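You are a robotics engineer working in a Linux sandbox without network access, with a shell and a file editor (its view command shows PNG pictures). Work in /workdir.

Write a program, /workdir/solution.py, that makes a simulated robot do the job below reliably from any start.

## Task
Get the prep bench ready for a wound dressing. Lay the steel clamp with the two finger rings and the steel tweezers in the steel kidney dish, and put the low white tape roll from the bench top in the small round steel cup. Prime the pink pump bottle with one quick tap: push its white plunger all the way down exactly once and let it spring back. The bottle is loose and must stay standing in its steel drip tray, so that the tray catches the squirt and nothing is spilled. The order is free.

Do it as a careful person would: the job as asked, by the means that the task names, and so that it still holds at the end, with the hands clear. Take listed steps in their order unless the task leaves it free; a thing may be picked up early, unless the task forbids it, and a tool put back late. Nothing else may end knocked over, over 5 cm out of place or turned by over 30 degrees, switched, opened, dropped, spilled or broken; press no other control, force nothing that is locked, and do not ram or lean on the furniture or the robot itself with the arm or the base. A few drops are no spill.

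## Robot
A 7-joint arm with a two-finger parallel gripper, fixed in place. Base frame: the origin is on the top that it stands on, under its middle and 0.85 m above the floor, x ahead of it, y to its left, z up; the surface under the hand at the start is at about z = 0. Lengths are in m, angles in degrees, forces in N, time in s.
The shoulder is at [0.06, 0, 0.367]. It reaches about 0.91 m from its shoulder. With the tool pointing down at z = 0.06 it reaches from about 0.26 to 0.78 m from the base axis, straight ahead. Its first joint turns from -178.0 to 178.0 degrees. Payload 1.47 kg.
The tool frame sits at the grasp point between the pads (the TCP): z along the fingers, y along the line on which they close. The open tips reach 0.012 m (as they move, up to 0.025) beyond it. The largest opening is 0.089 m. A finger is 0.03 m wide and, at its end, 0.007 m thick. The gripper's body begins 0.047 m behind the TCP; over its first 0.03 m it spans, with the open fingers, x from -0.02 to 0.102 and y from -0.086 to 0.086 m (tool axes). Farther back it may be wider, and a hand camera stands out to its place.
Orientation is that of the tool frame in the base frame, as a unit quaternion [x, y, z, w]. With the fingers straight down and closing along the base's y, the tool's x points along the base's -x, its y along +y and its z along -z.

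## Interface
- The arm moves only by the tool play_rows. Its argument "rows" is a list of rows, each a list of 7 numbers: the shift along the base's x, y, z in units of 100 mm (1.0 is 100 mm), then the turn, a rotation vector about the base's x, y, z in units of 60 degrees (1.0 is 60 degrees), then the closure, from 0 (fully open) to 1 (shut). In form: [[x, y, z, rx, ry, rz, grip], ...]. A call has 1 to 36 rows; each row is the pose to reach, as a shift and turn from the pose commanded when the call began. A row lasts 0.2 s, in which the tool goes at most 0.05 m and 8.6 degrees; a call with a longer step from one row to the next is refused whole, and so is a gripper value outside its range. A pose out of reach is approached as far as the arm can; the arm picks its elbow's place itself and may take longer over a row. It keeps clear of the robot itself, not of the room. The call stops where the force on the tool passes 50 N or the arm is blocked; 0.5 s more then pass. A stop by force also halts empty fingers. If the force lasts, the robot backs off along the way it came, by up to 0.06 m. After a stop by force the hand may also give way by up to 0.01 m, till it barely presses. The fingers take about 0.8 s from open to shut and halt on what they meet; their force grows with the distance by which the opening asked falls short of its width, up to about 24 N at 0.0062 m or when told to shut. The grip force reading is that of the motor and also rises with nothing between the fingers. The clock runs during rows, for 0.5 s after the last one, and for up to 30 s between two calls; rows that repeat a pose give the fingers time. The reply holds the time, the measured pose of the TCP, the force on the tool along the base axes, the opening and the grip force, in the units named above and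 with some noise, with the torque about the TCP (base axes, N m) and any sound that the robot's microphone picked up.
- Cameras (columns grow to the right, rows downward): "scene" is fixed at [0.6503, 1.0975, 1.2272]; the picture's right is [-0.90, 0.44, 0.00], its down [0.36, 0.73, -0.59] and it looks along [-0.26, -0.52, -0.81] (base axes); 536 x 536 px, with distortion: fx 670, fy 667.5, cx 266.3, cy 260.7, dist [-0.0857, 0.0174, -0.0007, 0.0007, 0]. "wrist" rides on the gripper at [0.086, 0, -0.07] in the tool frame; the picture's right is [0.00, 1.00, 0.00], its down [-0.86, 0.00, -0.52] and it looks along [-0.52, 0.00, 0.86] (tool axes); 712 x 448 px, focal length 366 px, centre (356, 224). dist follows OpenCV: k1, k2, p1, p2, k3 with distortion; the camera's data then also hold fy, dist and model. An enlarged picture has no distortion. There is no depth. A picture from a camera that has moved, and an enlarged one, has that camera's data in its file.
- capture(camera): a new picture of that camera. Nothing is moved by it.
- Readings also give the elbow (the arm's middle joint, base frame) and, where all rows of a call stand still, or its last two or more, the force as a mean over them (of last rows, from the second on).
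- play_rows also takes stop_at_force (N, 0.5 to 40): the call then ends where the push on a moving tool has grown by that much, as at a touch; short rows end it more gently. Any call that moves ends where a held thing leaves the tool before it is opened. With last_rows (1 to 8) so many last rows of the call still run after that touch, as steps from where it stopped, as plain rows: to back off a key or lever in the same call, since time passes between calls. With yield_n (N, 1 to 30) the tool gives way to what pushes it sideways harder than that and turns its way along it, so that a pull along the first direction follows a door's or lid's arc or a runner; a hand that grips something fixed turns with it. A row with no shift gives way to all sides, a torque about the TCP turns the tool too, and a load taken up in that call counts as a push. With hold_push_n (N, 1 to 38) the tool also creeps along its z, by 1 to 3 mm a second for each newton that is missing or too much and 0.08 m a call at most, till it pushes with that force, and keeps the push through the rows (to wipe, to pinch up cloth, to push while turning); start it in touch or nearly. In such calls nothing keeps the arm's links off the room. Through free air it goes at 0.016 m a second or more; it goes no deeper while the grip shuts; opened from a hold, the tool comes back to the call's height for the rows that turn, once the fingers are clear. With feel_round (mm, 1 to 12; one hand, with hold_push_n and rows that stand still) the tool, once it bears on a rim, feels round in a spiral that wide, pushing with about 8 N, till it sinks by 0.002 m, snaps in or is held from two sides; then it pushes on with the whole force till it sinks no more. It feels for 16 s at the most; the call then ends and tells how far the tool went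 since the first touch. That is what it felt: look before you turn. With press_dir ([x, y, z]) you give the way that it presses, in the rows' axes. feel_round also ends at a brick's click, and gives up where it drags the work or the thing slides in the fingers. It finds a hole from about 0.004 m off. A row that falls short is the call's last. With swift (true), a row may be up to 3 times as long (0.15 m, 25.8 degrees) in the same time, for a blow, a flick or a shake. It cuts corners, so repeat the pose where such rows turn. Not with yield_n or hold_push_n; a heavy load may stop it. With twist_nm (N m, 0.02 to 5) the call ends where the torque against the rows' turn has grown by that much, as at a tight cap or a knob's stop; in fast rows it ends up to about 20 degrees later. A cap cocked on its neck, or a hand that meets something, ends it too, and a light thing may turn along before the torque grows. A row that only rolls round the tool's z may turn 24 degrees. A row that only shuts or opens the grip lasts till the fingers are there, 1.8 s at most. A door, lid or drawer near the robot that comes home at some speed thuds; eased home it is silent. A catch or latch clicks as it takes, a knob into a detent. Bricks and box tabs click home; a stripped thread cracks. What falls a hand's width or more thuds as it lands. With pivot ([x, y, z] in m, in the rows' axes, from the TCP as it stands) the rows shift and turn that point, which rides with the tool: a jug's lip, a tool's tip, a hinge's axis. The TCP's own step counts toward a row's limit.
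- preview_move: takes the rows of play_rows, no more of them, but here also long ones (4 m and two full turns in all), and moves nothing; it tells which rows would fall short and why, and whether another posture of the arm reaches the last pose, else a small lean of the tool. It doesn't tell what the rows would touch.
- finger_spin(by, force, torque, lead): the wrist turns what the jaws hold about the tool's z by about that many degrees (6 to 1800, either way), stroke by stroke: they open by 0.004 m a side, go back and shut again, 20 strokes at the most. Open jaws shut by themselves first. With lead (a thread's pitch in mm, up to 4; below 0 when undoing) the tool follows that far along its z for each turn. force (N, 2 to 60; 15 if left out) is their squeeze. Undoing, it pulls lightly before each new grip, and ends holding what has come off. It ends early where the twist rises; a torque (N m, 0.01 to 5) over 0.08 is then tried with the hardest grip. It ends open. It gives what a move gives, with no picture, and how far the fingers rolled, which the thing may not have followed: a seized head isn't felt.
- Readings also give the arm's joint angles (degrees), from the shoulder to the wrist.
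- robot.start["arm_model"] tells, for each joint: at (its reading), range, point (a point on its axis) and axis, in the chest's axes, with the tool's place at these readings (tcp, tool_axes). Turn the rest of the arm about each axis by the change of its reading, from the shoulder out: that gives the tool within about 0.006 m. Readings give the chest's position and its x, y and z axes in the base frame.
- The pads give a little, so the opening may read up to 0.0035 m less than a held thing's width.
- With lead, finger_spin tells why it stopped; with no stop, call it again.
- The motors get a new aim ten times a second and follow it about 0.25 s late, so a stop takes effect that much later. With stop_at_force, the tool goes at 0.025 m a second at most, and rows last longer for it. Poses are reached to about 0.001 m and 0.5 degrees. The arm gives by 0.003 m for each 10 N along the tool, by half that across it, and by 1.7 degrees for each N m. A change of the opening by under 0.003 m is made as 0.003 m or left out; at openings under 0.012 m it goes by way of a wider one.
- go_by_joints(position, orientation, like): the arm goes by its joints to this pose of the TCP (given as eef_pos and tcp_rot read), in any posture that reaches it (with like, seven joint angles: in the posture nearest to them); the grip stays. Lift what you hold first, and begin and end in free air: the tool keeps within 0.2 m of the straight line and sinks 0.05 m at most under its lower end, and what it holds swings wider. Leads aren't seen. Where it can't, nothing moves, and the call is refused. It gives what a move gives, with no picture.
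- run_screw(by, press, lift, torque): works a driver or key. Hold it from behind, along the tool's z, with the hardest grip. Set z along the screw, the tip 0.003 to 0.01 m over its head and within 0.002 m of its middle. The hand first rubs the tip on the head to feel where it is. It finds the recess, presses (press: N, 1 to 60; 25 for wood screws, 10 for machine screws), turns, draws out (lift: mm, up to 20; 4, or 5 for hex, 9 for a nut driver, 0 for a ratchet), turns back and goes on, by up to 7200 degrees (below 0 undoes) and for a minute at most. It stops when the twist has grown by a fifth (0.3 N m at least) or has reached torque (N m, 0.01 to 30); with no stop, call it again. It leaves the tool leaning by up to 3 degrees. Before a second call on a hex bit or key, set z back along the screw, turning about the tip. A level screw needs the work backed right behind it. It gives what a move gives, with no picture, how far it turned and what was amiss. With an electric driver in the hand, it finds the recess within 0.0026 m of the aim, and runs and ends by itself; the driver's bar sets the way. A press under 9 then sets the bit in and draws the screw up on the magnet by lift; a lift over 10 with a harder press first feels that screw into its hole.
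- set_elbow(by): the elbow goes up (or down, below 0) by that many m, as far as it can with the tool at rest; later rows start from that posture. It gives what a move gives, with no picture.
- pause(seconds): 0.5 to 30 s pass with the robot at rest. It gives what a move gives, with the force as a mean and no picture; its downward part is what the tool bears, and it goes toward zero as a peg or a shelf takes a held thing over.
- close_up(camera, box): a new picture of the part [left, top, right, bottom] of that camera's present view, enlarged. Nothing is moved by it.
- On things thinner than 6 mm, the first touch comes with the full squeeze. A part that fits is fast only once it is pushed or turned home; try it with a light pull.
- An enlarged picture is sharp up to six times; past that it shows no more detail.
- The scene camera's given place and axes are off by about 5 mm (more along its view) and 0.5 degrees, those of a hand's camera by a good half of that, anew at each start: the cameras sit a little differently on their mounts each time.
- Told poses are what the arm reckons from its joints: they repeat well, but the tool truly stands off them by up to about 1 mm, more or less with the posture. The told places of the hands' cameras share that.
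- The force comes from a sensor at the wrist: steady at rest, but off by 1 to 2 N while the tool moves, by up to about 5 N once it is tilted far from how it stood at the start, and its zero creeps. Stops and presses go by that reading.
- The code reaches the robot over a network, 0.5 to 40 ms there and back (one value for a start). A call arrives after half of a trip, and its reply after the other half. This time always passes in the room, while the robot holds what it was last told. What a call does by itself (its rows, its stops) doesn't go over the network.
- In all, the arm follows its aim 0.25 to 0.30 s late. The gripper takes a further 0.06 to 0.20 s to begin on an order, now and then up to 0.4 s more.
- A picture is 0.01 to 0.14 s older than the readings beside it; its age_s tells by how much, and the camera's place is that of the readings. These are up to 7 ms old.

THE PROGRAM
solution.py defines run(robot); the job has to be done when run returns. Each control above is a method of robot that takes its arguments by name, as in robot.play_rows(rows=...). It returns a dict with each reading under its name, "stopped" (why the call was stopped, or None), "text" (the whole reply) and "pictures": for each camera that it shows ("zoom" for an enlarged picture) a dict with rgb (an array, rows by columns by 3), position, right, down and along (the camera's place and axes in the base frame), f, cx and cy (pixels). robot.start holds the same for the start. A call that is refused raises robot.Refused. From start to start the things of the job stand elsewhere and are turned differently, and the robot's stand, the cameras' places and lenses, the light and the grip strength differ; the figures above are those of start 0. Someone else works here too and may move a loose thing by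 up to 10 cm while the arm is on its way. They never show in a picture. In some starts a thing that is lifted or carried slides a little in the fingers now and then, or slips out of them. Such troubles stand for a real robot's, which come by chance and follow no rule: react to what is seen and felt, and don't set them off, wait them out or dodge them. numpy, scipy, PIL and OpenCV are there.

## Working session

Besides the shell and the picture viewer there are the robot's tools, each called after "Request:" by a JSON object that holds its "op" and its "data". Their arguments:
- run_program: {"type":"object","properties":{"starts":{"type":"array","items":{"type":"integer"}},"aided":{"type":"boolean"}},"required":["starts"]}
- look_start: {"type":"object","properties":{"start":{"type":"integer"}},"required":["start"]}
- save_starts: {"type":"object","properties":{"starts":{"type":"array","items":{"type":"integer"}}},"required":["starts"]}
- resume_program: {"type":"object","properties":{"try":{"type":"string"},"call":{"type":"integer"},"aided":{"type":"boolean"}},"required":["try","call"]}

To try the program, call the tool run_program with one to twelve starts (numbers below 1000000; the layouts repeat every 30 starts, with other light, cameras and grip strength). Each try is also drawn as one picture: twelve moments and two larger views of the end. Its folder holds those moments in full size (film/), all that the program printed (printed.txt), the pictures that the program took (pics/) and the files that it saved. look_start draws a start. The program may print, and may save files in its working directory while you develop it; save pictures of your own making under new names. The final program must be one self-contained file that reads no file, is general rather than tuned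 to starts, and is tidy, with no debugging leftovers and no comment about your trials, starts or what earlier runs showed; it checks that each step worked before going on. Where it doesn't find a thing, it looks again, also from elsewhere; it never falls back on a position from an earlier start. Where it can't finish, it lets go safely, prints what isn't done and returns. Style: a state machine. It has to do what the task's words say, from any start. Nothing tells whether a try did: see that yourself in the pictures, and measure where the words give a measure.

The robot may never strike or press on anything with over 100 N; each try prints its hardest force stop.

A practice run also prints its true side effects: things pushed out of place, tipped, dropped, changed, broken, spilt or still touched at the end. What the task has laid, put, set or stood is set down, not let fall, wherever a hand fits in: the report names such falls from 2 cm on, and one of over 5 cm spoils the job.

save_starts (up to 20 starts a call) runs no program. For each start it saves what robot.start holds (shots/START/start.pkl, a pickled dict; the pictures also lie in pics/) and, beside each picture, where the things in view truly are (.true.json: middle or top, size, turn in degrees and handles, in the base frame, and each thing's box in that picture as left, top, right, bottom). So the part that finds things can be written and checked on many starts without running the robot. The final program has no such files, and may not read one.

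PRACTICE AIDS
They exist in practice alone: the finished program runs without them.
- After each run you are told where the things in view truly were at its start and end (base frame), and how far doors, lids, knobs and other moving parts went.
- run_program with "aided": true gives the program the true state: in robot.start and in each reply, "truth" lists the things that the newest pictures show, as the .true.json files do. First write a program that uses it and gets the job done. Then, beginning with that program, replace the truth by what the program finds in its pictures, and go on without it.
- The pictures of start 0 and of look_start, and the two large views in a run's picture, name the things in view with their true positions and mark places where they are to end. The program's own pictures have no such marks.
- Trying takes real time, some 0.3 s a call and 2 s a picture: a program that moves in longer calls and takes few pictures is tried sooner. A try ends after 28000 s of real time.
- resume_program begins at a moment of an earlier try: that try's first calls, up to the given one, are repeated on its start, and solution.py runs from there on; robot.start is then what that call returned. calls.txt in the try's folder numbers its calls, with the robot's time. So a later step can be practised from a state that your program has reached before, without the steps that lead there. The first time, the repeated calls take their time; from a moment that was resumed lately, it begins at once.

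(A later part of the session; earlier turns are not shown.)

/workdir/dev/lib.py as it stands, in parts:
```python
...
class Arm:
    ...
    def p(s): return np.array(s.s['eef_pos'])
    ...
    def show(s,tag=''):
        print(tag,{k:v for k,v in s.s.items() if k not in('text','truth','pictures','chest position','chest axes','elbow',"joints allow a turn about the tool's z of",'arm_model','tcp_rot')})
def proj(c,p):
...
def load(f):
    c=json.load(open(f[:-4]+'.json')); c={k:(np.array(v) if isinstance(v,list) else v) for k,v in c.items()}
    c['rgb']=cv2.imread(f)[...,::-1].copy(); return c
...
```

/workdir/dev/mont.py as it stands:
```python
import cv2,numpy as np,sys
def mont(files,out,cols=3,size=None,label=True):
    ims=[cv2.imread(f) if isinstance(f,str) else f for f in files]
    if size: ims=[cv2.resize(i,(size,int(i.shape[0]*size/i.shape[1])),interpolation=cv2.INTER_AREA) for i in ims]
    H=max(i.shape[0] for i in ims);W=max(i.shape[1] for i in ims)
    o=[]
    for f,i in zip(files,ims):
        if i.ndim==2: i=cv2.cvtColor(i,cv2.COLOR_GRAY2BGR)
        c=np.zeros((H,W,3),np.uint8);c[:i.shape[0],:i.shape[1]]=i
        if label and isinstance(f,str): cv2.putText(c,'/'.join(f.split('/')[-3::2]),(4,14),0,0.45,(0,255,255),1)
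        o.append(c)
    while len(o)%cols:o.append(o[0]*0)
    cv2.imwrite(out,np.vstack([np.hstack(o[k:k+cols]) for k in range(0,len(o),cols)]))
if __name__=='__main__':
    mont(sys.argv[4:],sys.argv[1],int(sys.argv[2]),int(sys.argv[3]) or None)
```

Request:
{"op": "run_program", "data": {"starts": [3,1,7,4], "aided": true}}

```text
start 3: the program ran to its end; ended at 11 s after 10 calls; force stops 1, the hardest at 50 N; side effects: none; picture: runs/007_start3/film.png
truly, at the start (base frame, m): artery clamp middle [0.322, 0.281, 0.003], turned 68.0 degrees; steel kidney dish middle [0.307, 0.444, 0.019], turned -144.0 degrees; dressing forceps middle [0.444, 0.308, 0.004], turned 137.0 degrees; white surgical tape middle [0.493, 0.444, 0.013], turned 102.0 degrees; steel gallipot middle [0.166, 0.236, 0.021], turned -83.0 degrees; skin antiseptic pump head middle [0.623, 0.566, 0.188], slid to -0.0 (shut 0.0, open 0.018); beige surgical tape middle [0.523, 0.368, 0.013], turned -45.0 degrees; one percent lidocaine vial middle [0.134, 0.361, 0.03], turned 55.0 degrees
truly, at the end (base frame, m): artery clamp middle [0.322, 0.281, 0.003], turned 68.0 degrees; steel kidney dish middle [0.307, 0.444, 0.019], turned -144.0 degrees; dressing forceps middle [0.444, 0.308, 0.004], turned 137.0 degrees; white surgical tape middle [0.493, 0.444, 0.013], turned 102.0 degrees; steel gallipot middle [0.166, 0.236, 0.021], turned -83.0 degrees; skin antiseptic pump head middle [0.622, 0.566, 0.188], slid to -0.0 (shut 0.0, open 0.018); skin antiseptic pump middle [0.636, 0.58, 0.082], turned -45.0 degrees; steel instrument tray middle [0.615, 0.559, 0.012], turned 45.0 degrees; specimen pot cap middle [0.488, 0.743, 0.063], turned 45.0 degrees;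 beige surgical tape middle [0.523, 0.368, 0.013], turned -45.0 degrees; specimen pot middle [0.488, 0.743, 0.033], turned 45.0 degrees; dermatoscope button middle [0.592, 0.864, 0.1], slid to -0.0 (shut 0.0, open 0.004); dermatoscope middle [0.579, 0.877, 0.089], turned 45.0 degrees
truly, parts that move: skin antiseptic pump head slides from 0 (shut) to 18 (open) mm: -0 at the start, -0 to 2.6 on the way, -0 at the end; dermatoscope button slides from 0 (shut) to 4 (open) mm: -0 at the start, -0 to -0 on the way, -0 at the end; top dressing drawer slides from 0 (shut) to 400 (open) mm: 0 at the start, 0 to 0 on the way, 0 at the end
[49.0, 48.1, -5.3, 70.5, 8.6, 19.8, -5.5]
A 7.8 [0.4 0.1 3.3] [0.6, -0.4, -0.2] None []
A 9.8 [ 0.4  0.1 -2.6] [-0.8, -1.4, 7.5] stopped in row 3: the force on the tool passed its limit at 50 N (the readings are from after the stop); the commanded pose is now the measured one ['stops so far: 1, the hardest at 50 N', 'stopped in row 3: the force on the tool passed its limit at 50 N (the readings are from after the stop); the commanded pose is now the measured one']

start 1: the program ran to its end; ended at 11 s after 10 calls; force stops 0; side effects: none; picture: runs/007_start1/film.png
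truly, at the start (base frame, m): artery clamp middle [0.398, 0.456, 0.003], turned 44.0 degrees; steel kidney dish middle [0.365, 0.571, 0.019], turned 43.0 degrees; dressing forceps middle [0.22, 0.349, 0.004], turned 24.0 degrees; white surgical tape middle [0.291, 0.227, 0.013], turned -46.0 degrees; steel gallipot middle [0.094, 0.445, 0.021], turned -39.0 degrees; skin antiseptic pump head middle [0.623, 0.566, 0.188], slid to -0.0 (shut 0.0, open 0.018)
truly, at the end (base frame, m): steel kidney dish middle [0.365, 0.571, 0.019], turned 43.0 degrees; white surgical tape middle [0.291, 0.227, 0.013], turned -46.0 degrees; steel gallipot middle [0.094, 0.445, 0.021], turned -39.0 degrees; skin antiseptic pump head middle [0.623, 0.566, 0.188], slid to -0.0 (shut 0.0, open 0.018); skin antiseptic pump middle [0.636, 0.58, 0.082], turned -45.0 degrees; steel instrument tray middle [0.615, 0.559, 0.012], turned 45.0 degrees; specimen pot cap middle [0.488, 0.743, 0.063], turned 45.0 degrees; beige surgical tape middle [0.523, 0.368, 0.013], turned -45.0 degrees; specimen pot middle [0.488, 0.743, 0.033], turned 45.0 degrees; dermatoscope button middle [0.592, 0.864, 0.1], slid to -0.0 (shut 0.0, open 0.004); dermatoscope middle [0.579, 0.877, 0.089], turned 45.0 degrees
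truly, parts that move: skin antiseptic pump head slides from 0 (shut) to 18 (open) mm: -0 at the start, -0 to -0 on the way, -0 at the end; top dressing drawer slides from 0 (shut) to 400 (open) mm: 0 at the start, 0 to 0 on the way, 0 at the end; dermatoscope button slides from 0 (shut) to 4 (open) mm: -0 at the start, -0 to -0 on the way, -0 at the end
[47.3, 48.0, -3.0, 70.5, 4.7, 19.5, -2.9]
C 8.2 [ 0.2 -0.5  4. ] [0.6, 0.2, 0.3] None []
C 9.5 [-0.2 -1.2 23.9] [0.9, 0.2, 0.4] None []

start 7: the program ran to its end; ended at 10 s after 11 calls; force stops 0; side effects: none; picture: runs/007_start7/film.png
truly, at the start (base frame, m): artery clamp middle [0.729, 0.844, 0.003], turned -103.0 degrees; steel kidney dish middle [0.531, 0.405, 0.019], turned 128.0 degrees; dressing forceps middle [0.567, 0.566, 0.004], turned 74.0 degrees; white surgical tape middle [0.567, 0.721, 0.013], turned 19.0 degrees; steel gallipot middle [0.693, 0.461, 0.021], turned 114.0 degrees; skin antiseptic pump head middle [0.296, 0.353, 0.188], slid to -0.0 (shut 0.0, open 0.018); skin antiseptic pump middle [0.283, 0.339, 0.082], turned 135.0 degrees; specimen pot cap middle [0.431, 0.177, 0.063], turned -135.0 degrees; steel instrument tray middle [0.304, 0.361, 0.012], turned -135.0 degrees
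truly, at the end (base frame, m): artery clamp middle [0.729, 0.844, 0.003], turned -103.0 degrees; steel kidney dish middle [0.531, 0.405, 0.019], turned 128.0 degrees; dressing forceps middle [0.567, 0.566, 0.004], turned 74.0 degrees; white surgical tape middle [0.567, 0.721, 0.013], turned 19.0 degrees; steel gallipot middle [0.693, 0.461, 0.021], turned 114.0 degrees; skin antiseptic pump head middle [0.296, 0.353, 0.188], slid to -0.0 (shut 0.0, open 0.018); skin antiseptic pump middle [0.283, 0.339, 0.082], turned 135.0 degrees; steel instrument tray middle [0.304, 0.361, 0.012], turned -135.0 degrees; dermatoscope button middle [0.327, 0.055, 0.1], slid to -0.0 (shut 0.0, open 0.004); specimen pot cap middle [0.431, 0.177, 0.063], turned -135.0 degrees; dermatoscope middle [0.339, 0.042, 0.089], turned -135.0 degrees; specimen pot middle [0.431, 0.177, 0.033], turned -135.0 degrees; beige surgical tape middle [0.396, 0.552, 0.013], turned 135.0 degrees; used syringe middle [0.445, 0.077, 0.011], turned -128.0 degrees
truly, parts that move: skin antiseptic pump head slides from 0 (shut) to 18 (open) mm: -0 at the start, -0 to 18 on the way, -0 at the end; dermatoscope button slides from 0 (shut) to 4 (open) mm: -0 at the start, -0 to -0 on the way, -0 at the end; top dressing drawer slides from 0 (shut) to 400 (open) mm: 0 at the start, 0 to 0 on the way, 0 at the end
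[34.2, -23.1, 22.9, 150.3, 16.9, 31.9, -12.7]
B 7.0 [-0.6  0.4  3.9] [-0.5, -0.4, -0.4] None []
B 7.8 [ -0.4  -0.3 -19.2] [-1.4, -2.0, 32.3] None []
B 8.7 [-0.1 -0.9 24.3] [-0.1, -0.1, -0.4] None []

start 4: the program ran to its end; ended at 12 s after 11 calls; force stops 1, the hardest at 50 N; side effects: none; picture: runs/007_start4/film.png
truly, at the start (base frame, m): artery clamp middle [0.183, 0.239, 0.003], turned -87.0 degrees; steel kidney dish middle [0.339, 0.564, 0.019], turned 38.0 degrees; dressing forceps middle [0.286, 0.311, 0.004], turned 166.0 degrees; white surgical tape middle [0.38, 0.407, 0.013], turned -6.0 degrees; steel gallipot middle [0.2, 0.412, 0.021], turned -71.0 degrees; skin antiseptic pump head middle [0.623, 0.566, 0.188], slid to -0.0 (shut 0.0, open 0.018)
truly, at the end (base frame, m): artery clamp middle [0.183, 0.239, 0.003], turned -87.0 degrees; steel kidney dish middle [0.339, 0.564, 0.019], turned 38.0 degrees; dressing forceps middle [0.286, 0.311, 0.004], turned 166.0 degrees; white surgical tape middle [0.38, 0.407, 0.013], turned -6.0 degrees; steel gallipot middle [0.2, 0.412, 0.021], turned -71.0 degrees; skin antiseptic pump head middle [0.623, 0.567, 0.188], slid to -0.0 (shut 0.0, open 0.018); skin antiseptic pump middle [0.636, 0.58, 0.082], turned -45.0 degrees; steel instrument tray middle [0.615, 0.559, 0.012], turned 45.0 degrees; specimen pot cap middle [0.488, 0.743, 0.063], turned 45.0 degrees; beige surgical tape middle [0.523, 0.368, 0.013], turned -45.0 degrees; specimen pot middle [0.488, 0.743, 0.033], turned 45.0 degrees; dermatoscope button middle [0.592, 0.864, 0.1], slid to -0.0 (shut 0.0, open 0.004); dermatoscope middle [0.579, 0.877, 0.089], turned 45.0 degrees
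truly, parts that move: skin antiseptic pump head slides from 0 (shut) to 18 (open) mm: -0 at the start, -0 to 2.8 on the way, -0 at the end; dermatoscope button slides from 0 (shut) to 4 (open) mm: -0 at the start, -0 to -0 on the way, -0 at the end; top dressing drawer slides from 0 (shut) to 400 (open) mm: 0 at the start, 0 to 0 on the way, 0 at the end
[59.0, 50.1, -20.2, 69.2, 29.9, 22.2, -17.1]
B 8.1 [-0.1  0.3  2.9] [-0.6, -0.2, -0.5] None []
B 10.0 [ 0.1  0.8 -3. ] [-1.4, -0.8, 7.1] stopped in row 1: the force on the tool passed its limit at 50 N (the readings are from after the stop); the commanded pose is now the measured one ['stops so far: 1, the hardest at 50 N', 'stopped in row 1: the force on the tool passed its limit at 50 N (the readings are from after the stop); the commanded pose is now the measured one']
B 10.8 [ 4.6  6.9 76.1] [-0.9, 0.1, -2.0] None ['stops so far: 1, the hardest at 50 N']
```

```bash
cd /workdir; python3 dev/mont.py dev/a.png 4 400 runs/007_start{1,7,4,3}/pics/*zoom.png; cat runs/007_start7/calls.txt
```

```text
1 0.0 s capture
2 0.1 s close_up
3 4.4 s play_rows
4 5.2 s set_elbow
5 6.2 s play_rows
6 7.0 s play_rows
7 7.8 s play_rows
8 8.7 s play_rows
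9 9.9 s play_rows
10 9.9 s capture
11 9.9 s close_up
```

View /workdir/dev/a.png

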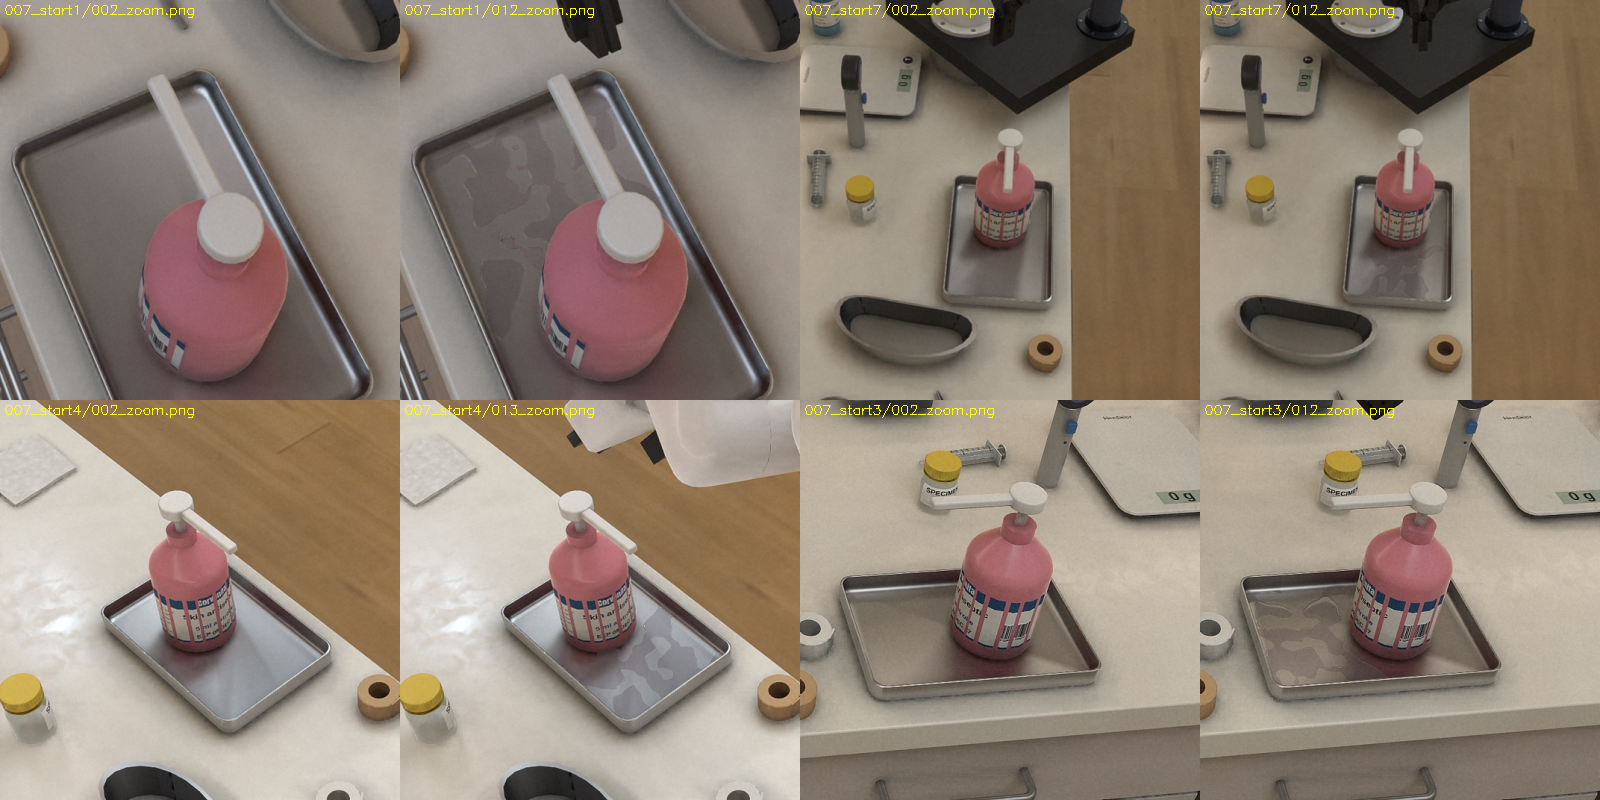

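```bash
cd /workdir; mkdir -p src; cat > src/10_head.py <<'E'
"""Get a prep bench ready for a wound dressing.

The clamp and the tweezers are laid in the kidney dish, the white tape roll is
put in the steel cup, and the pump bottle is primed with one tap.  Things are
found by their outlines, first in the scene camera and then in the hand
camera.  Whatever else stands about is measured by stereo from the hand camera
and avoided.  The class Job at the end of the file is the state machine.

Lengths are in metres and angles in degrees unless a name says otherwise.
"""
import itertools
from dataclasses import dataclass, field, replace
from enum import Enum, auto

import cv2
import numpy as np
from scipy import fft, ndimage
from scipy.spatial import ConvexHull, cKDTree
from scipy.spatial.transform import Rotation

MM = 0.001
UP = np.array([0.0, 0.0, 1.0])


# ---------------------------------------------------------------- geometry

def frame(position=(0, 0, 0), turn=(0, 0, 0)):
    """The 4x4 pose (or stack of poses) with this origin and rotation vector."""
    position, turn = np.broadcast_arrays(np.asarray(position, float), np.asarray(turn, float))
    pose = np.zeros(position.shape[:-1] + (4, 4))
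    rotation = Rotation.from_rotvec(turn.reshape(-1, 3).copy(), degrees=True)
    pose[..., :3, :3] = rotation.as_matrix().reshape(position.shape + (3,))
    pose[..., :3, 3] = position
    pose[..., 3, 3] = 1
    return pose


def moved(pose, points):
    """Points (n, 3) carried by a pose, or by each of a stack of poses."""
    return points @ np.swapaxes(pose[..., :3, :3], -1, -2) + pose[..., None, :3, 3]


def raised(pose, height):
    return frame(np.multiply.outer(height, UP)) @ pose


def origin(pose):
    return pose[..., :3, 3]


def length(vector):
    return np.linalg.norm(vector, axis=-1)


def heading(vector):
    return np.degrees(np.arctan2(vector[..., 1], vector[..., 0]))


def wrapped(angle):
    return (angle + 180) % 360 - 180


def turn_between(start, end):
    """The rotation vector, in the base's axes, that takes one pose to another."""
    return Rotation.from_matrix(end[..., :3, :3] @ np.swapaxes(start[..., :3, :3], -1, -2)).as_rotvec(degrees=True)


def circle(radius, z, x=0.0, y=0.0):
    angle = np.linspace(0, 2 * np.pi, 49)
    return np.column_stack([x + radius * np.cos(angle), y + radius * np.sin(angle), np.full(49, z)])


def line(corners, z):
    return np.array([(x, y, z) for x, y in corners], float)


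def sampled(curve_mm, step_mm=2.0):
    """Evenly spaced points along a curve given in mm, and its direction at each."""
    along = np.concatenate([[0], np.cumsum(length(np.diff(curve_mm, axis=0)))])
    stops = np.linspace(0, along[-1], int(np.ceil(along[-1] / step_mm)) + 1)
    knots = np.column_stack([np.interp(stops, along, axis) for axis in curve_mm.T]) * MM
    return (knots[1:] + knots[:-1]) / 2, np.diff(knots, axis=0)


E
cat > src/20_shapes.py <<'E'
# ---------------------------------------------------------------- the things

class Shape:
    """What a kind of thing looks like, as curves in mm in its own frame.

    edges:  outlines that may be lighter or darker than their background
    rims:   anticlockwise outlines that are darker inside than outside
    plain:  curves along which only an even, pale, colourless surface is seen
    pink:   curves along which the picture is pink
    level:  the height of the main outline
    period: the turn after which it looks the same again, 0 if it is round
    """

    def __init__(self, name, level, period, good, plain, edges=(), rims=(), pink=(), body=()):
        self.name, self.level, self.period, self.good = name, level * MM, period, good
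        curves = [sampled(curve) for curve in (*edges, *rims)]
        self.points = np.vstack([points for points, _ in curves])
        self.tangents = np.vstack([tangents for _, tangents in curves])
        self.is_rim = np.concatenate([np.full(len(c[0]), i >= len(edges)) for i, c in enumerate(curves)])
        self.plain = self._dots(plain)
        self.pink = self._dots(pink)
        self.body = self._dots([*edges, *rims, *body])
        self.radius = length(np.vstack([self.points, self.plain])[:, :2]).max()

    @staticmethod
    def _dots(curves):
        return np.vstack([np.empty((0, 3))] + [sampled(curve, 4.0)[0] for curve in curves])


def both_sides(*curves):
    return [curve * (1, side, 1) for curve in curves for side in (1, -1)]


def kidney(half, z):
    """A closed outline from its right half."""
    return line(half + [(-x, y) for x, y in half[-2::-1]], z)


DISH_RIM = kidney([(0, -41.5), (20, -40), (40, -36.5), (60, -29.5), (76, -19.5), (88, -7), (94, 5), (95.5, 15),
                   (92.5, 25), (86, 32.5), (75, 38.5), (58, 41), (0, 40.5)], 38)
DISH_LIP = kidney([(0, -45.5), (22, -44), (44, -40), (64, -33), (82, -22), (95, -8), (101.5, 5), (103, 16),
                   (100, 27), (93, 35.5), (80, 42), (62, 44.5), (0, 44)], 37)
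DISH_FLOOR = DISH_RIM * (0.87, 0.85, 0.1)

CLAMP = Shape(
    "clamp", level=4, period=360, good=0.4,
    edges=both_sides(circle(12.6, 3, -55.5, 17.3), circle(7.5, 3, -55.5, 17.3),
                     line([(-44, 13.5), (27, 1.5), (51, 3.3)], 4), line([(-38, 9.3), (16, 0.3)], 4),
                     line([(51, 1.8), (67, 1.8)], 4), line([(-42, 0), (-42, 8)], 4),
                     line([(-38.5, 0), (-38.5, 8)], 4)),
    plain=both_sides(line([(-77, 0), (-77, 24), (-62, 39), (-44, 36), (-28, 21), (27, 12), (72, 12), (77, 0)], 2)))
TWEEZERS = Shape(
    "tweezers", level=5, period=360, good=0.4,
    edges=both_sides(line([(-70, 1), (3, 7.2), (70, 3.7)], 8), line([(-70, 1), (3, 7.2), (70, 3.7)], 1)),
    plain=both_sides(line([(-79, 0), (-79, 11), (3, 19), (79, 14), (79, 0)], 3),
                     line([(-78, 2), (-96, 2)], 3), line([(78, 3), (96, 3)], 3)))
TAPE = Shape(
    "white tape roll", level=25, period=0, good=0.5,
    edges=[circle(23.6, 24.5)], rims=[circle(12, 25)] * 2, plain=[circle(18, 25)], body=[circle(24, 0)])
CUP = Shape(
    "steel cup", level=43, period=0, good=0.5,
    edges=[circle(35.3, 43)], rims=[circle(34, 43)], plain=[circle(50, 30)], body=[circle(31, 20)])
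DISH = Shape(
    "kidney dish", level=38, period=360, good=0.5,
    edges=[DISH_LIP], rims=[DISH_RIM], plain=[DISH_LIP * (1.15, 1.35, 0.7)], body=[(DISH_RIM + DISH_FLOOR) / 2])
PUMP = Shape(
    "pump bottle", level=196, period=360, good=0.4,
    edges=[circle(18.5, 196), *both_sides(line([(22, 5.5), (100, 5.5)], 190))],
    plain=[circle(9, 198)], pink=[circle(33, 120)],
    body=[circle(43, z) for z in range(10, 140, 15)])


@dataclass
class Sighting:
    """A thing as found in a picture: the pose of its foot, and how well it matched."""
    pose: np.ndarray
    score: float


E
cat > src/30_vision.py <<'E'
# ---------------------------------------------------------------- pictures

class View:
    """A picture with its camera.  `usable` is zero where the hand is in the way."""

    def __init__(self, picture):
        self.rgb = np.ascontiguousarray(picture["rgb"], dtype=np.uint8)
        self.position = np.asarray(picture["position"], float)
        self.axes = np.array([picture["right"], picture["down"], picture["along"]], float)
        self.focal = np.array([picture["f"], picture.get("fy", picture["f"])])
        self.centre = np.array([picture["cx"], picture["cy"]]) - 0.5
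        self.distortion = picture.get("dist")
        self.size = np.array(self.rgb.shape[1::-1])
        self.usable = np.ones(self.rgb.shape[:2], np.uint8)

    def project(self, points):
        """Pixel places of base-frame points; those out of sight land far outside."""
        local = (np.asarray(points) - self.position) @ self.axes.T
        x, y = np.moveaxis(local[..., :2] / np.maximum(local[..., 2:], 1e-3), -1, 0)
        if self.distortion is not None:
            k1, k2, p1, p2, k3 = self.distortion
            r2 = np.minimum(x * x + y * y, 1.2)
            bend = 1 + r2 * (k1 + r2 * (k2 + r2 * k3))
            x, y = (x * bend + 2 * p1 * x * y + p2 * (r2 + 2 * x * x),
                    y * bend + 2 * p2 * x * y + p1 * (r2 + 2 * y * y))
        return np.clip(np.stack([x, y], -1) * self.focal + self.centre, -1e4, 1e4)

    def shows(self, points):
        pixels = self.project(points)
        return np.all((pixels >= 0) & (pixels < self.size), axis=-1)

    def grain(self, point):
        """The width that one pixel covers at this point."""
        return max((point - self.position) @ self.axes[2], 0.05) / self.focal[0]

    def onto(self, points, level):
        """Where the lines of sight through the points cross a level, as x + iy."""
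        rays = points - self.position
        flat = self.position + rays * ((level - self.position[2]) / rays[..., 2:])
        return flat[..., 0] + 1j * flat[..., 1]


class TopView:
    """A square of a picture redrawn from straight above, as maps of its edges and colours."""

    def __init__(self, view, centre, reach, cell):
        self.view, self.level, self.cell = view, centre[2], cell
        self.corner = complex(centre[0] - reach, centre[1] - reach)
        steps = np.arange(int(2 * reach / cell) + 1) * cell
        x, y = np.meshgrid(self.corner.real + steps, self.corner.imag + steps)
        pixels = view.project(np.stack([x, y, np.full_like(x, self.level)], -1)).astype(np.float32)
        smooth = cv2.GaussianBlur(view.rgb.astype(np.float32), (0, 0), max(0.5, 0.5 * cell / view.grain(centre)))
        rgb = cv2.remap(smooth, pixels, None, cv2.INTER_LINEAR, borderMode=cv2.BORDER_REPLICATE)
        self.seen = cv2.remap(view.usable, pixels, None, cv2.INTER_NEAREST).astype(np.float32)

        shade = cv2.GaussianBlur(np.log(rgb.mean(-1) + 25), (0, 0), 0.7)
        slope = (cv2.Scharr(shade, -1, 1, 0) + 1j * cv2.Scharr(shade, -1, 0, 1)) / 32
        self.uphill = slope / np.hypot(np.abs(slope), FAINT_EDGE) * self.seen
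        energy = cv2.GaussianBlur(np.abs(slope) ** 2, (0, 0), 0.8)
        self.across = ndimage.gaussian_filter(slope ** 2, 0.8) / (energy + FAINT_EDGE ** 2) * self.seen

        brightest = rgb.max(-1) + 1
        coloured = np.clip((1 - rgb.min(-1) / brightest - 0.3) / 0.1, 0, 1)
        dark = np.clip((80 - brightest) / 30, 0, 1)
        busy = energy / (energy + (3 * FAINT_EDGE) ** 2)
        self.not_plain = np.maximum.reduce([coloured, dark, busy]) * self.seen
        red, green, blue = np.moveaxis(rgb, -1, 0)
        self.not_pink = ~((red > 1.35 * green) & (blue > 0.85 * green) & (red > 1.2 * blue)) * self.seen

    def cells(self, points):
        return (self.view.onto(points, self.level) - self.corner) / self.cell

    @staticmethod
    def read(layer, cells):
        return ndimage.map_coordinates(layer, [cells.imag, cells.real], order=1)

    def outline(self, shape, poses):
        """The shape's outline in cells, and its outward normals, as complex numbers."""
        cells = self.cells(moved(poses, shape.points))
        onward = self.cells(moved(poses, shape.points + shape.tangents)) - cells
        return cells, -1j * onward / np.abs(onward)

    def score(self, shape, poses):
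        """How well the shape fits at each pose: 1 at best, about 0 by chance."""
        cells, normals = self.outline(shape, poses)
        rim = shape.is_rim
        agreement = ((self.read(self.across, cells[:, ~rim]) * normals[:, ~rim].conj() ** 2).real.sum(-1)
                     + (self.read(self.uphill, cells[:, rim]) * normals[:, rim].conj()).real.sum(-1))
        score = agreement / np.maximum(self.read(self.seen, cells).sum(-1), MIN_SEEN * len(rim))
        for layer, points in ((self.not_plain, shape.plain), (self.not_pink, shape.pink)):
            if len(points):
                cells = self.cells(moved(poses, points))
                score -= self.read(layer, cells).sum(-1) / (self.read(self.seen, cells).sum(-1) + 1)
        return score

    def sweep(self, shape, foot, radius, count):
        """The best few poses of the shape within a radius, over all places and turns."""
        side = len(self.seen)
        size = [fft.next_fast_len(side)] * 2
        middle = (complex(*foot[:2]) - self.corner) / self.cell
        layers = (self.across, self.uphill, -self.not_plain, -self.not_pink)
        spectra = [fft.fft2(layer.astype(np.complex64), size) for layer in layers]
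        best, best_turn = np.full((side, side), -np.inf), np.zeros((side, side))
        for turn in np.arange(0, max(shape.period, 1), 4.0):
            pose = frame(foot, turn * UP)
            cells, normals = self.outline(shape, pose)
            rim = shape.is_rim
            stamps = ((cells[~rim], normals[~rim] ** 2 / len(rim)), (cells[rim], normals[rim] / len(rim)),
                      (self.cells(moved(pose, shape.plain)), 1 / len(shape.plain)),
                      (self.cells(moved(pose, shape.pink)), 1 / max(len(shape.pink), 1)))
            product = 0
            for spectrum, (places, weights) in zip(spectra, stamps):
                if len(places):
                    stamp = np.zeros(size, np.complex64)
                    places = np.round(places - middle)
                    np.add.at(stamp, (places.imag.astype(int) % size[0], places.real.astype(int) % size[0]), weights)
                    product = product + spectrum * fft.fft2(stamp).conj()
            score = fft.ifft2(product).real[:side, :side]
            best_turn[score > best] = turn
            best = np.maximum(best, score)
        rows, columns = np.nonzero((best == ndimage.maximum_filter(best, 9)) & (best > 0.1))
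        places = self.corner + (columns + 1j * rows) * self.cell
        near = np.flatnonzero(np.abs(places - complex(*foot[:2])) < radius)
        return [frame((places[i].real, places[i].imag, foot[2]), best_turn[rows[i], columns[i]] * UP)
                for i in sorted(near, key=lambda i: -best[rows[i], columns[i]])[:count]]


FAINT_EDGE = 0.008  # change of log brightness per cell that barely counts as an edge
MIN_SEEN = 0.6      # share of an outline that has to be in view for a full score


def refine(view, shape, pose):
    """Slide and turn a rough pose until the outline fits best."""
    centre = origin(pose) + shape.level * UP
    finest = max(0.5 * MM, 0.7 * view.grain(centre))
    turns = (0, -1, 1) if shape.period else (0,)
    nudges = np.array(list(itertools.product((0, -1, 1), (0, -1, 1), turns)), float)
    for cell in sorted({max(1.2 * MM, finest), finest}, reverse=True):
        top = TopView(view, centre, span(view, shape, origin(pose)) + 0.01, cell)
        step = 2 * cell
        for _ in range(24):
            trials = pose @ frame(nudges * (step, step, 0), nudges * UP * np.degrees(step / shape.radius))
            scores = top.score(shape, trials)
            pose = trials[scores.argmax()]
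            if scores.argmax() == 0:
                step /= 2
                if step < cell / 5:
                    break
    return Sighting(pose, scores.max())


def span(view, shape, foot):
    """How far from its middle the shape's picture can reach in a top view."""
    lower = foot + np.vstack([shape.plain, shape.pink])
    return max(shape.radius, np.abs(view.onto(lower, foot[2] + shape.level) - complex(*foot[:2])).max())


def find(view, shape, foot, radius, count=3):
    """Sightings of a shape standing within a radius of `foot` and at its height, best first."""
    centre = foot + shape.level * UP
    top = TopView(view, centre, radius + span(view, shape, foot), max(1.5 * MM, 0.7 * view.grain(centre)))
    sightings = [refine(view, shape, pose) for pose in top.sweep(shape, foot, radius, count)]
    return sorted(sightings, key=lambda sighting: -sighting.score)


def find_anywhere(view, shape):
    """Sightings of a shape on all of the bench that the view shows, best first."""
    sightings = []
    for x, y in itertools.product(np.arange(-0.05, 1.0, 0.3), np.arange(-0.9, 1.0, 0.3)):
        foot = np.array([x, y, 0.0])
        if view.shows(foot + circle(0.15, shape.level)).any():
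            sightings += find(view, shape, foot, 0.22, count=2)
    return distinct(sightings)


def distinct(sightings):
    """The sightings, best first, without repeats of the same place."""
    kept = []
    for sighting in sorted(sightings, key=lambda sighting: -sighting.score):
        if all(length(origin(sighting.pose) - origin(other.pose)) > 0.03 for other in kept):
            kept.append(sighting)
    return kept


E
cat > dev/build.sh <<'E'
cd /workdir; cat src/*.py > dev/sol.py
E
cat > dev/ev1.py <<'E'
import sys,time,json; sys.path.insert(0,'/workdir/dev')
import os; os.environ['OMP_NUM_THREADS']='1'; os.environ['OPENBLAS_NUM_THREADS']='1'
from lib import load
from sol import *
cv2.setNumThreads(1)
NAMES={'artery clamp':CLAMP,'dressing forceps':TWEEZERS,'white surgical tape':TAPE,'steel gallipot':CUP,'steel kidney dish':DISH,'skin antiseptic pump head':PUMP}
def tpos(t): return np.array((t['handles'][0] if 'handles' in t else t['centre'])[:2])
def one(s):
    v=View(load(f'shots/{s}/pics/000_scene.png'))
    T={t['name']:t for t in json.load(open(f'shots/{s}/pics/000_scene.true.json'))['things']}
    t0=time.time(); out=f'{s:3d}'
    for n,sh in NAMES.items():
        S=find_anywhere(v,sh); p=tpos(T[n])
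        d=[length(origin(x.pose)[:2]-p) for x in S]
        k=[i for i,e in enumerate(d) if e<0.035]
        f=[x.score for x,e in zip(S,d) if e>=0.035]
        out+=' | '+(f'#{k[0]} {S[k[0]].score:.2f} {d[k[0]]*1000:2.0f}' if k else '-- ---- --')+f' ({max(f+[0]):.2f})'
    return out+f' {time.time()-t0:.0f}s'
if __name__=='__main__':
    from multiprocessing import Pool
    with Pool(2) as p:
        for o in p.imap(one,[int(a) for a in sys.argv[1:]]): print(o,flush=True)
E
sh dev/build.sh; python3 dev/ev1.py $(seq 0 19)
```

```text
  0 | #2 0.45  6 (0.61) | #6 0.57  7 (0.77) | #0 0.78  5 (0.32) | #0 0.66  6 (0.58) | #0 0.59  3 (0.40) | #2 0.58  2 (0.87) 42s
  1 | #0 0.63  6 (0.44) | #5 0.58  5 (0.66) | #0 0.82  7 (0.23) | #0 0.62  5 (0.61) | #0 0.56  5 (0.36) | #2 0.69  5 (0.90) 37s
  2 | #0 0.53  9 (0.43) | -- ---- -- (0.72) | #0 0.58  7 (0.30) | #1 0.62 14 (0.67) | #1 0.48 16 (0.49) | #0 0.66  7 (0.23) 34s
  3 | #0 0.59  4 (0.48) | #5 0.57  2 (0.68) | #0 0.61  6 (0.44) | #0 0.59  4 (0.52) | #0 0.61  2 (0.41) | #0 0.71 10 (0.52) 30s
  4 | #0 0.49  5 (0.30) | #1 0.56  4 (0.61) | #0 0.56  7 (0.29) | -- ---- -- (0.60) | #5 0.37  7 (0.51) | #0 0.67 11 (0.62) 34s
  5 | #0 0.72  4 (0.57) | #3 0.73  3 (0.79) | #0 0.90  2 (0.48) | #1 0.66  2 (0.68) | #6 0.32  1 (0.49) | #1 0.57  2 (0.81) 33s
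  6 | #0 0.61 18 (0.52) | #8 0.63 19 (0.76) | #0 0.53 18 (0.29) | -- ---- -- (0.58) | #1 0.39 20 (0.41) | #0 0.57 18 (0.44) 33s
  7 | #0 0.43 10 (0.26) | #4 0.53 12 (0.61) | #0 0.36 10 (0.29) | #0 0.59  7 (0.55) | #0 0.52  7 (0.37) | #1 0.41 13 (0.77) 28s
  8 | #1 0.49 16 (0.52) | #8 0.58 16 (0.63) | #0 0.53 16 (0.51) | #0 0.69 17 (0.51) | #4 0.25 16 (0.58) | #0 0.54 12 (0.33) 30s
  9 | #0 0.54 12 (0.46) | #8 0.54  8 (0.71) | #0 0.87  5 (0.27) | #0 0.70  7 (0.59) | #2 0.37  7 (0.46) | #1 0.61  2 (0.69) 35s
 10 | #0 0.58  2 (0.45) | #10 0.58  4 (0.68) | #0 0.81  3 (0.24) | #0 0.72  2 (0.49) | #0 0.62  5 (0.49) | #0 0.65  6 (0.63) 42s
 11 | #0 0.54  6 (0.47) | #1 0.64  6 (0.69) | #0 0.92  3 (0.42) | -- ---- -- (0.45) | #0 0.61  5 (0.31) | #1 0.66  5 (0.83) 37s
 12 | #3 0.52 12 (0.57) | #2 0.67 13 (0.69) | #0 0.84 11 (0.27) | #0 0.73 10 (0.54) | #0 0.64  9 (0.59) | #3 0.67  6 (0.87) 47s
 13 | #0 0.52 16 (0.39) | -- ---- -- (0.76) | #0 0.52 13 (0.29) | -- ---- -- (0.63) | #0 0.51  9 (0.36) | #0 0.53  4 (0.31) 36s
 14 | #4 0.34  6 (0.60) | #13 0.51  7 (0.75) | #0 0.90  4 (0.34) | #0 0.71  6 (0.35) | #0 0.68  5 (0.58) | #2 0.64  1 (0.86) 44s
 15 | #0 0.62  5 (0.30) | #0 0.69  5 (0.66) | #0 0.53  6 (0.25) | #1 0.58  4 (0.58) | #0 0.47 12 (0.42) | #1 0.46 11 (0.52) 34s
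 16 | #2 0.44 21 (0.49) | #3 0.65 18 (0.69) | #1 0.55 20 (0.64) | #1 0.64 25 (0.69) | #1 0.54 27 (0.56) | #0 0.71 15 (0.58) 33s
 17 | #0 0.63 12 (0.51) | -- ---- -- (0.60) | #0 0.92 10 (0.29) | #1 0.55 13 (0.66) | #2 0.42  8 (0.45) | #1 0.60  6 (0.78) 33s
 18 | #0 0.47 15 (0.37) | #2 0.69 16 (0.70) | #0 0.69 15 (0.25) | #2 0.44 19 (0.68) | #0 0.65 25 (0.46) | #0 0.73 14 (0.41) 33s
 19 | #0 0.58  9 (0.57) | #1 0.70  7 (0.76) | #0 0.94  6 (0.65) | #0 0.64 10 (0.48) | #0 0.75  7 (0.39) | -- ---- -- (0.89) 42s
```

```bash
cd /workdir; cat > dev/ev2.py <<'E'
from ev1 import *
from mont import mont
def crop(v,sh,x,txt,col,sz=150):
    px=v.project(moved(x.pose,sh.points)); c=px.mean(0); r=max(22,np.abs(px-c).max()*1.6)
    k=sz/2/r; M=np.array([[k,0,sz/2-k*c[0]],[0,k,sz/2-k*c[1]]])
    im=cv2.warpAffine(v.rgb[...,::-1].copy(),M,(sz,sz),flags=cv2.INTER_CUBIC)
    for p in px[::3]: cv2.circle(im,tuple(int(a) for a in np.round((p-c)*k+sz/2)),0,col,-1)
    cv2.putText(im,txt,(2,12),0,0.42,col,1); return im
def one(s):
    v=View(load(f'shots/{s}/pics/000_scene.png'))
    T={t['name']:t for t in json.load(open(f'shots/{s}/pics/000_scene.true.json'))['things']}
    o=[]
    for n,sh in NAMES.items():
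        S=find_anywhere(v,sh); p=tpos(T[n])
        t=[x for x in S if length(origin(x.pose)[:2]-p)<0.035]; f=[x for x in S if length(origin(x.pose)[:2]-p)>=0.035]
        o.append(crop(v,sh,t[0],f'{s} {t[0].score:.2f}',(0,255,0),130) if t else crop(v,sh,Sighting(frame((*p,0),T[n].get('yaw',0)*UP),0),f'{s} miss',(255,0,0),130))
        o.append(crop(v,sh,f[0],f'{f[0].score:.2f}',(0,0,255),130) if f else o[-1]*0)
    return o
if __name__=='__main__':
    from multiprocessing import Pool
    with Pool(2) as p: mont(sum(p.map(one,[int(a) for a in sys.argv[1:]]),[]),'dev/a.png',12)
E
python3 dev/ev2.py 0 2 4 5 6 8 11 13 14 16
```

```text
(no output)
```

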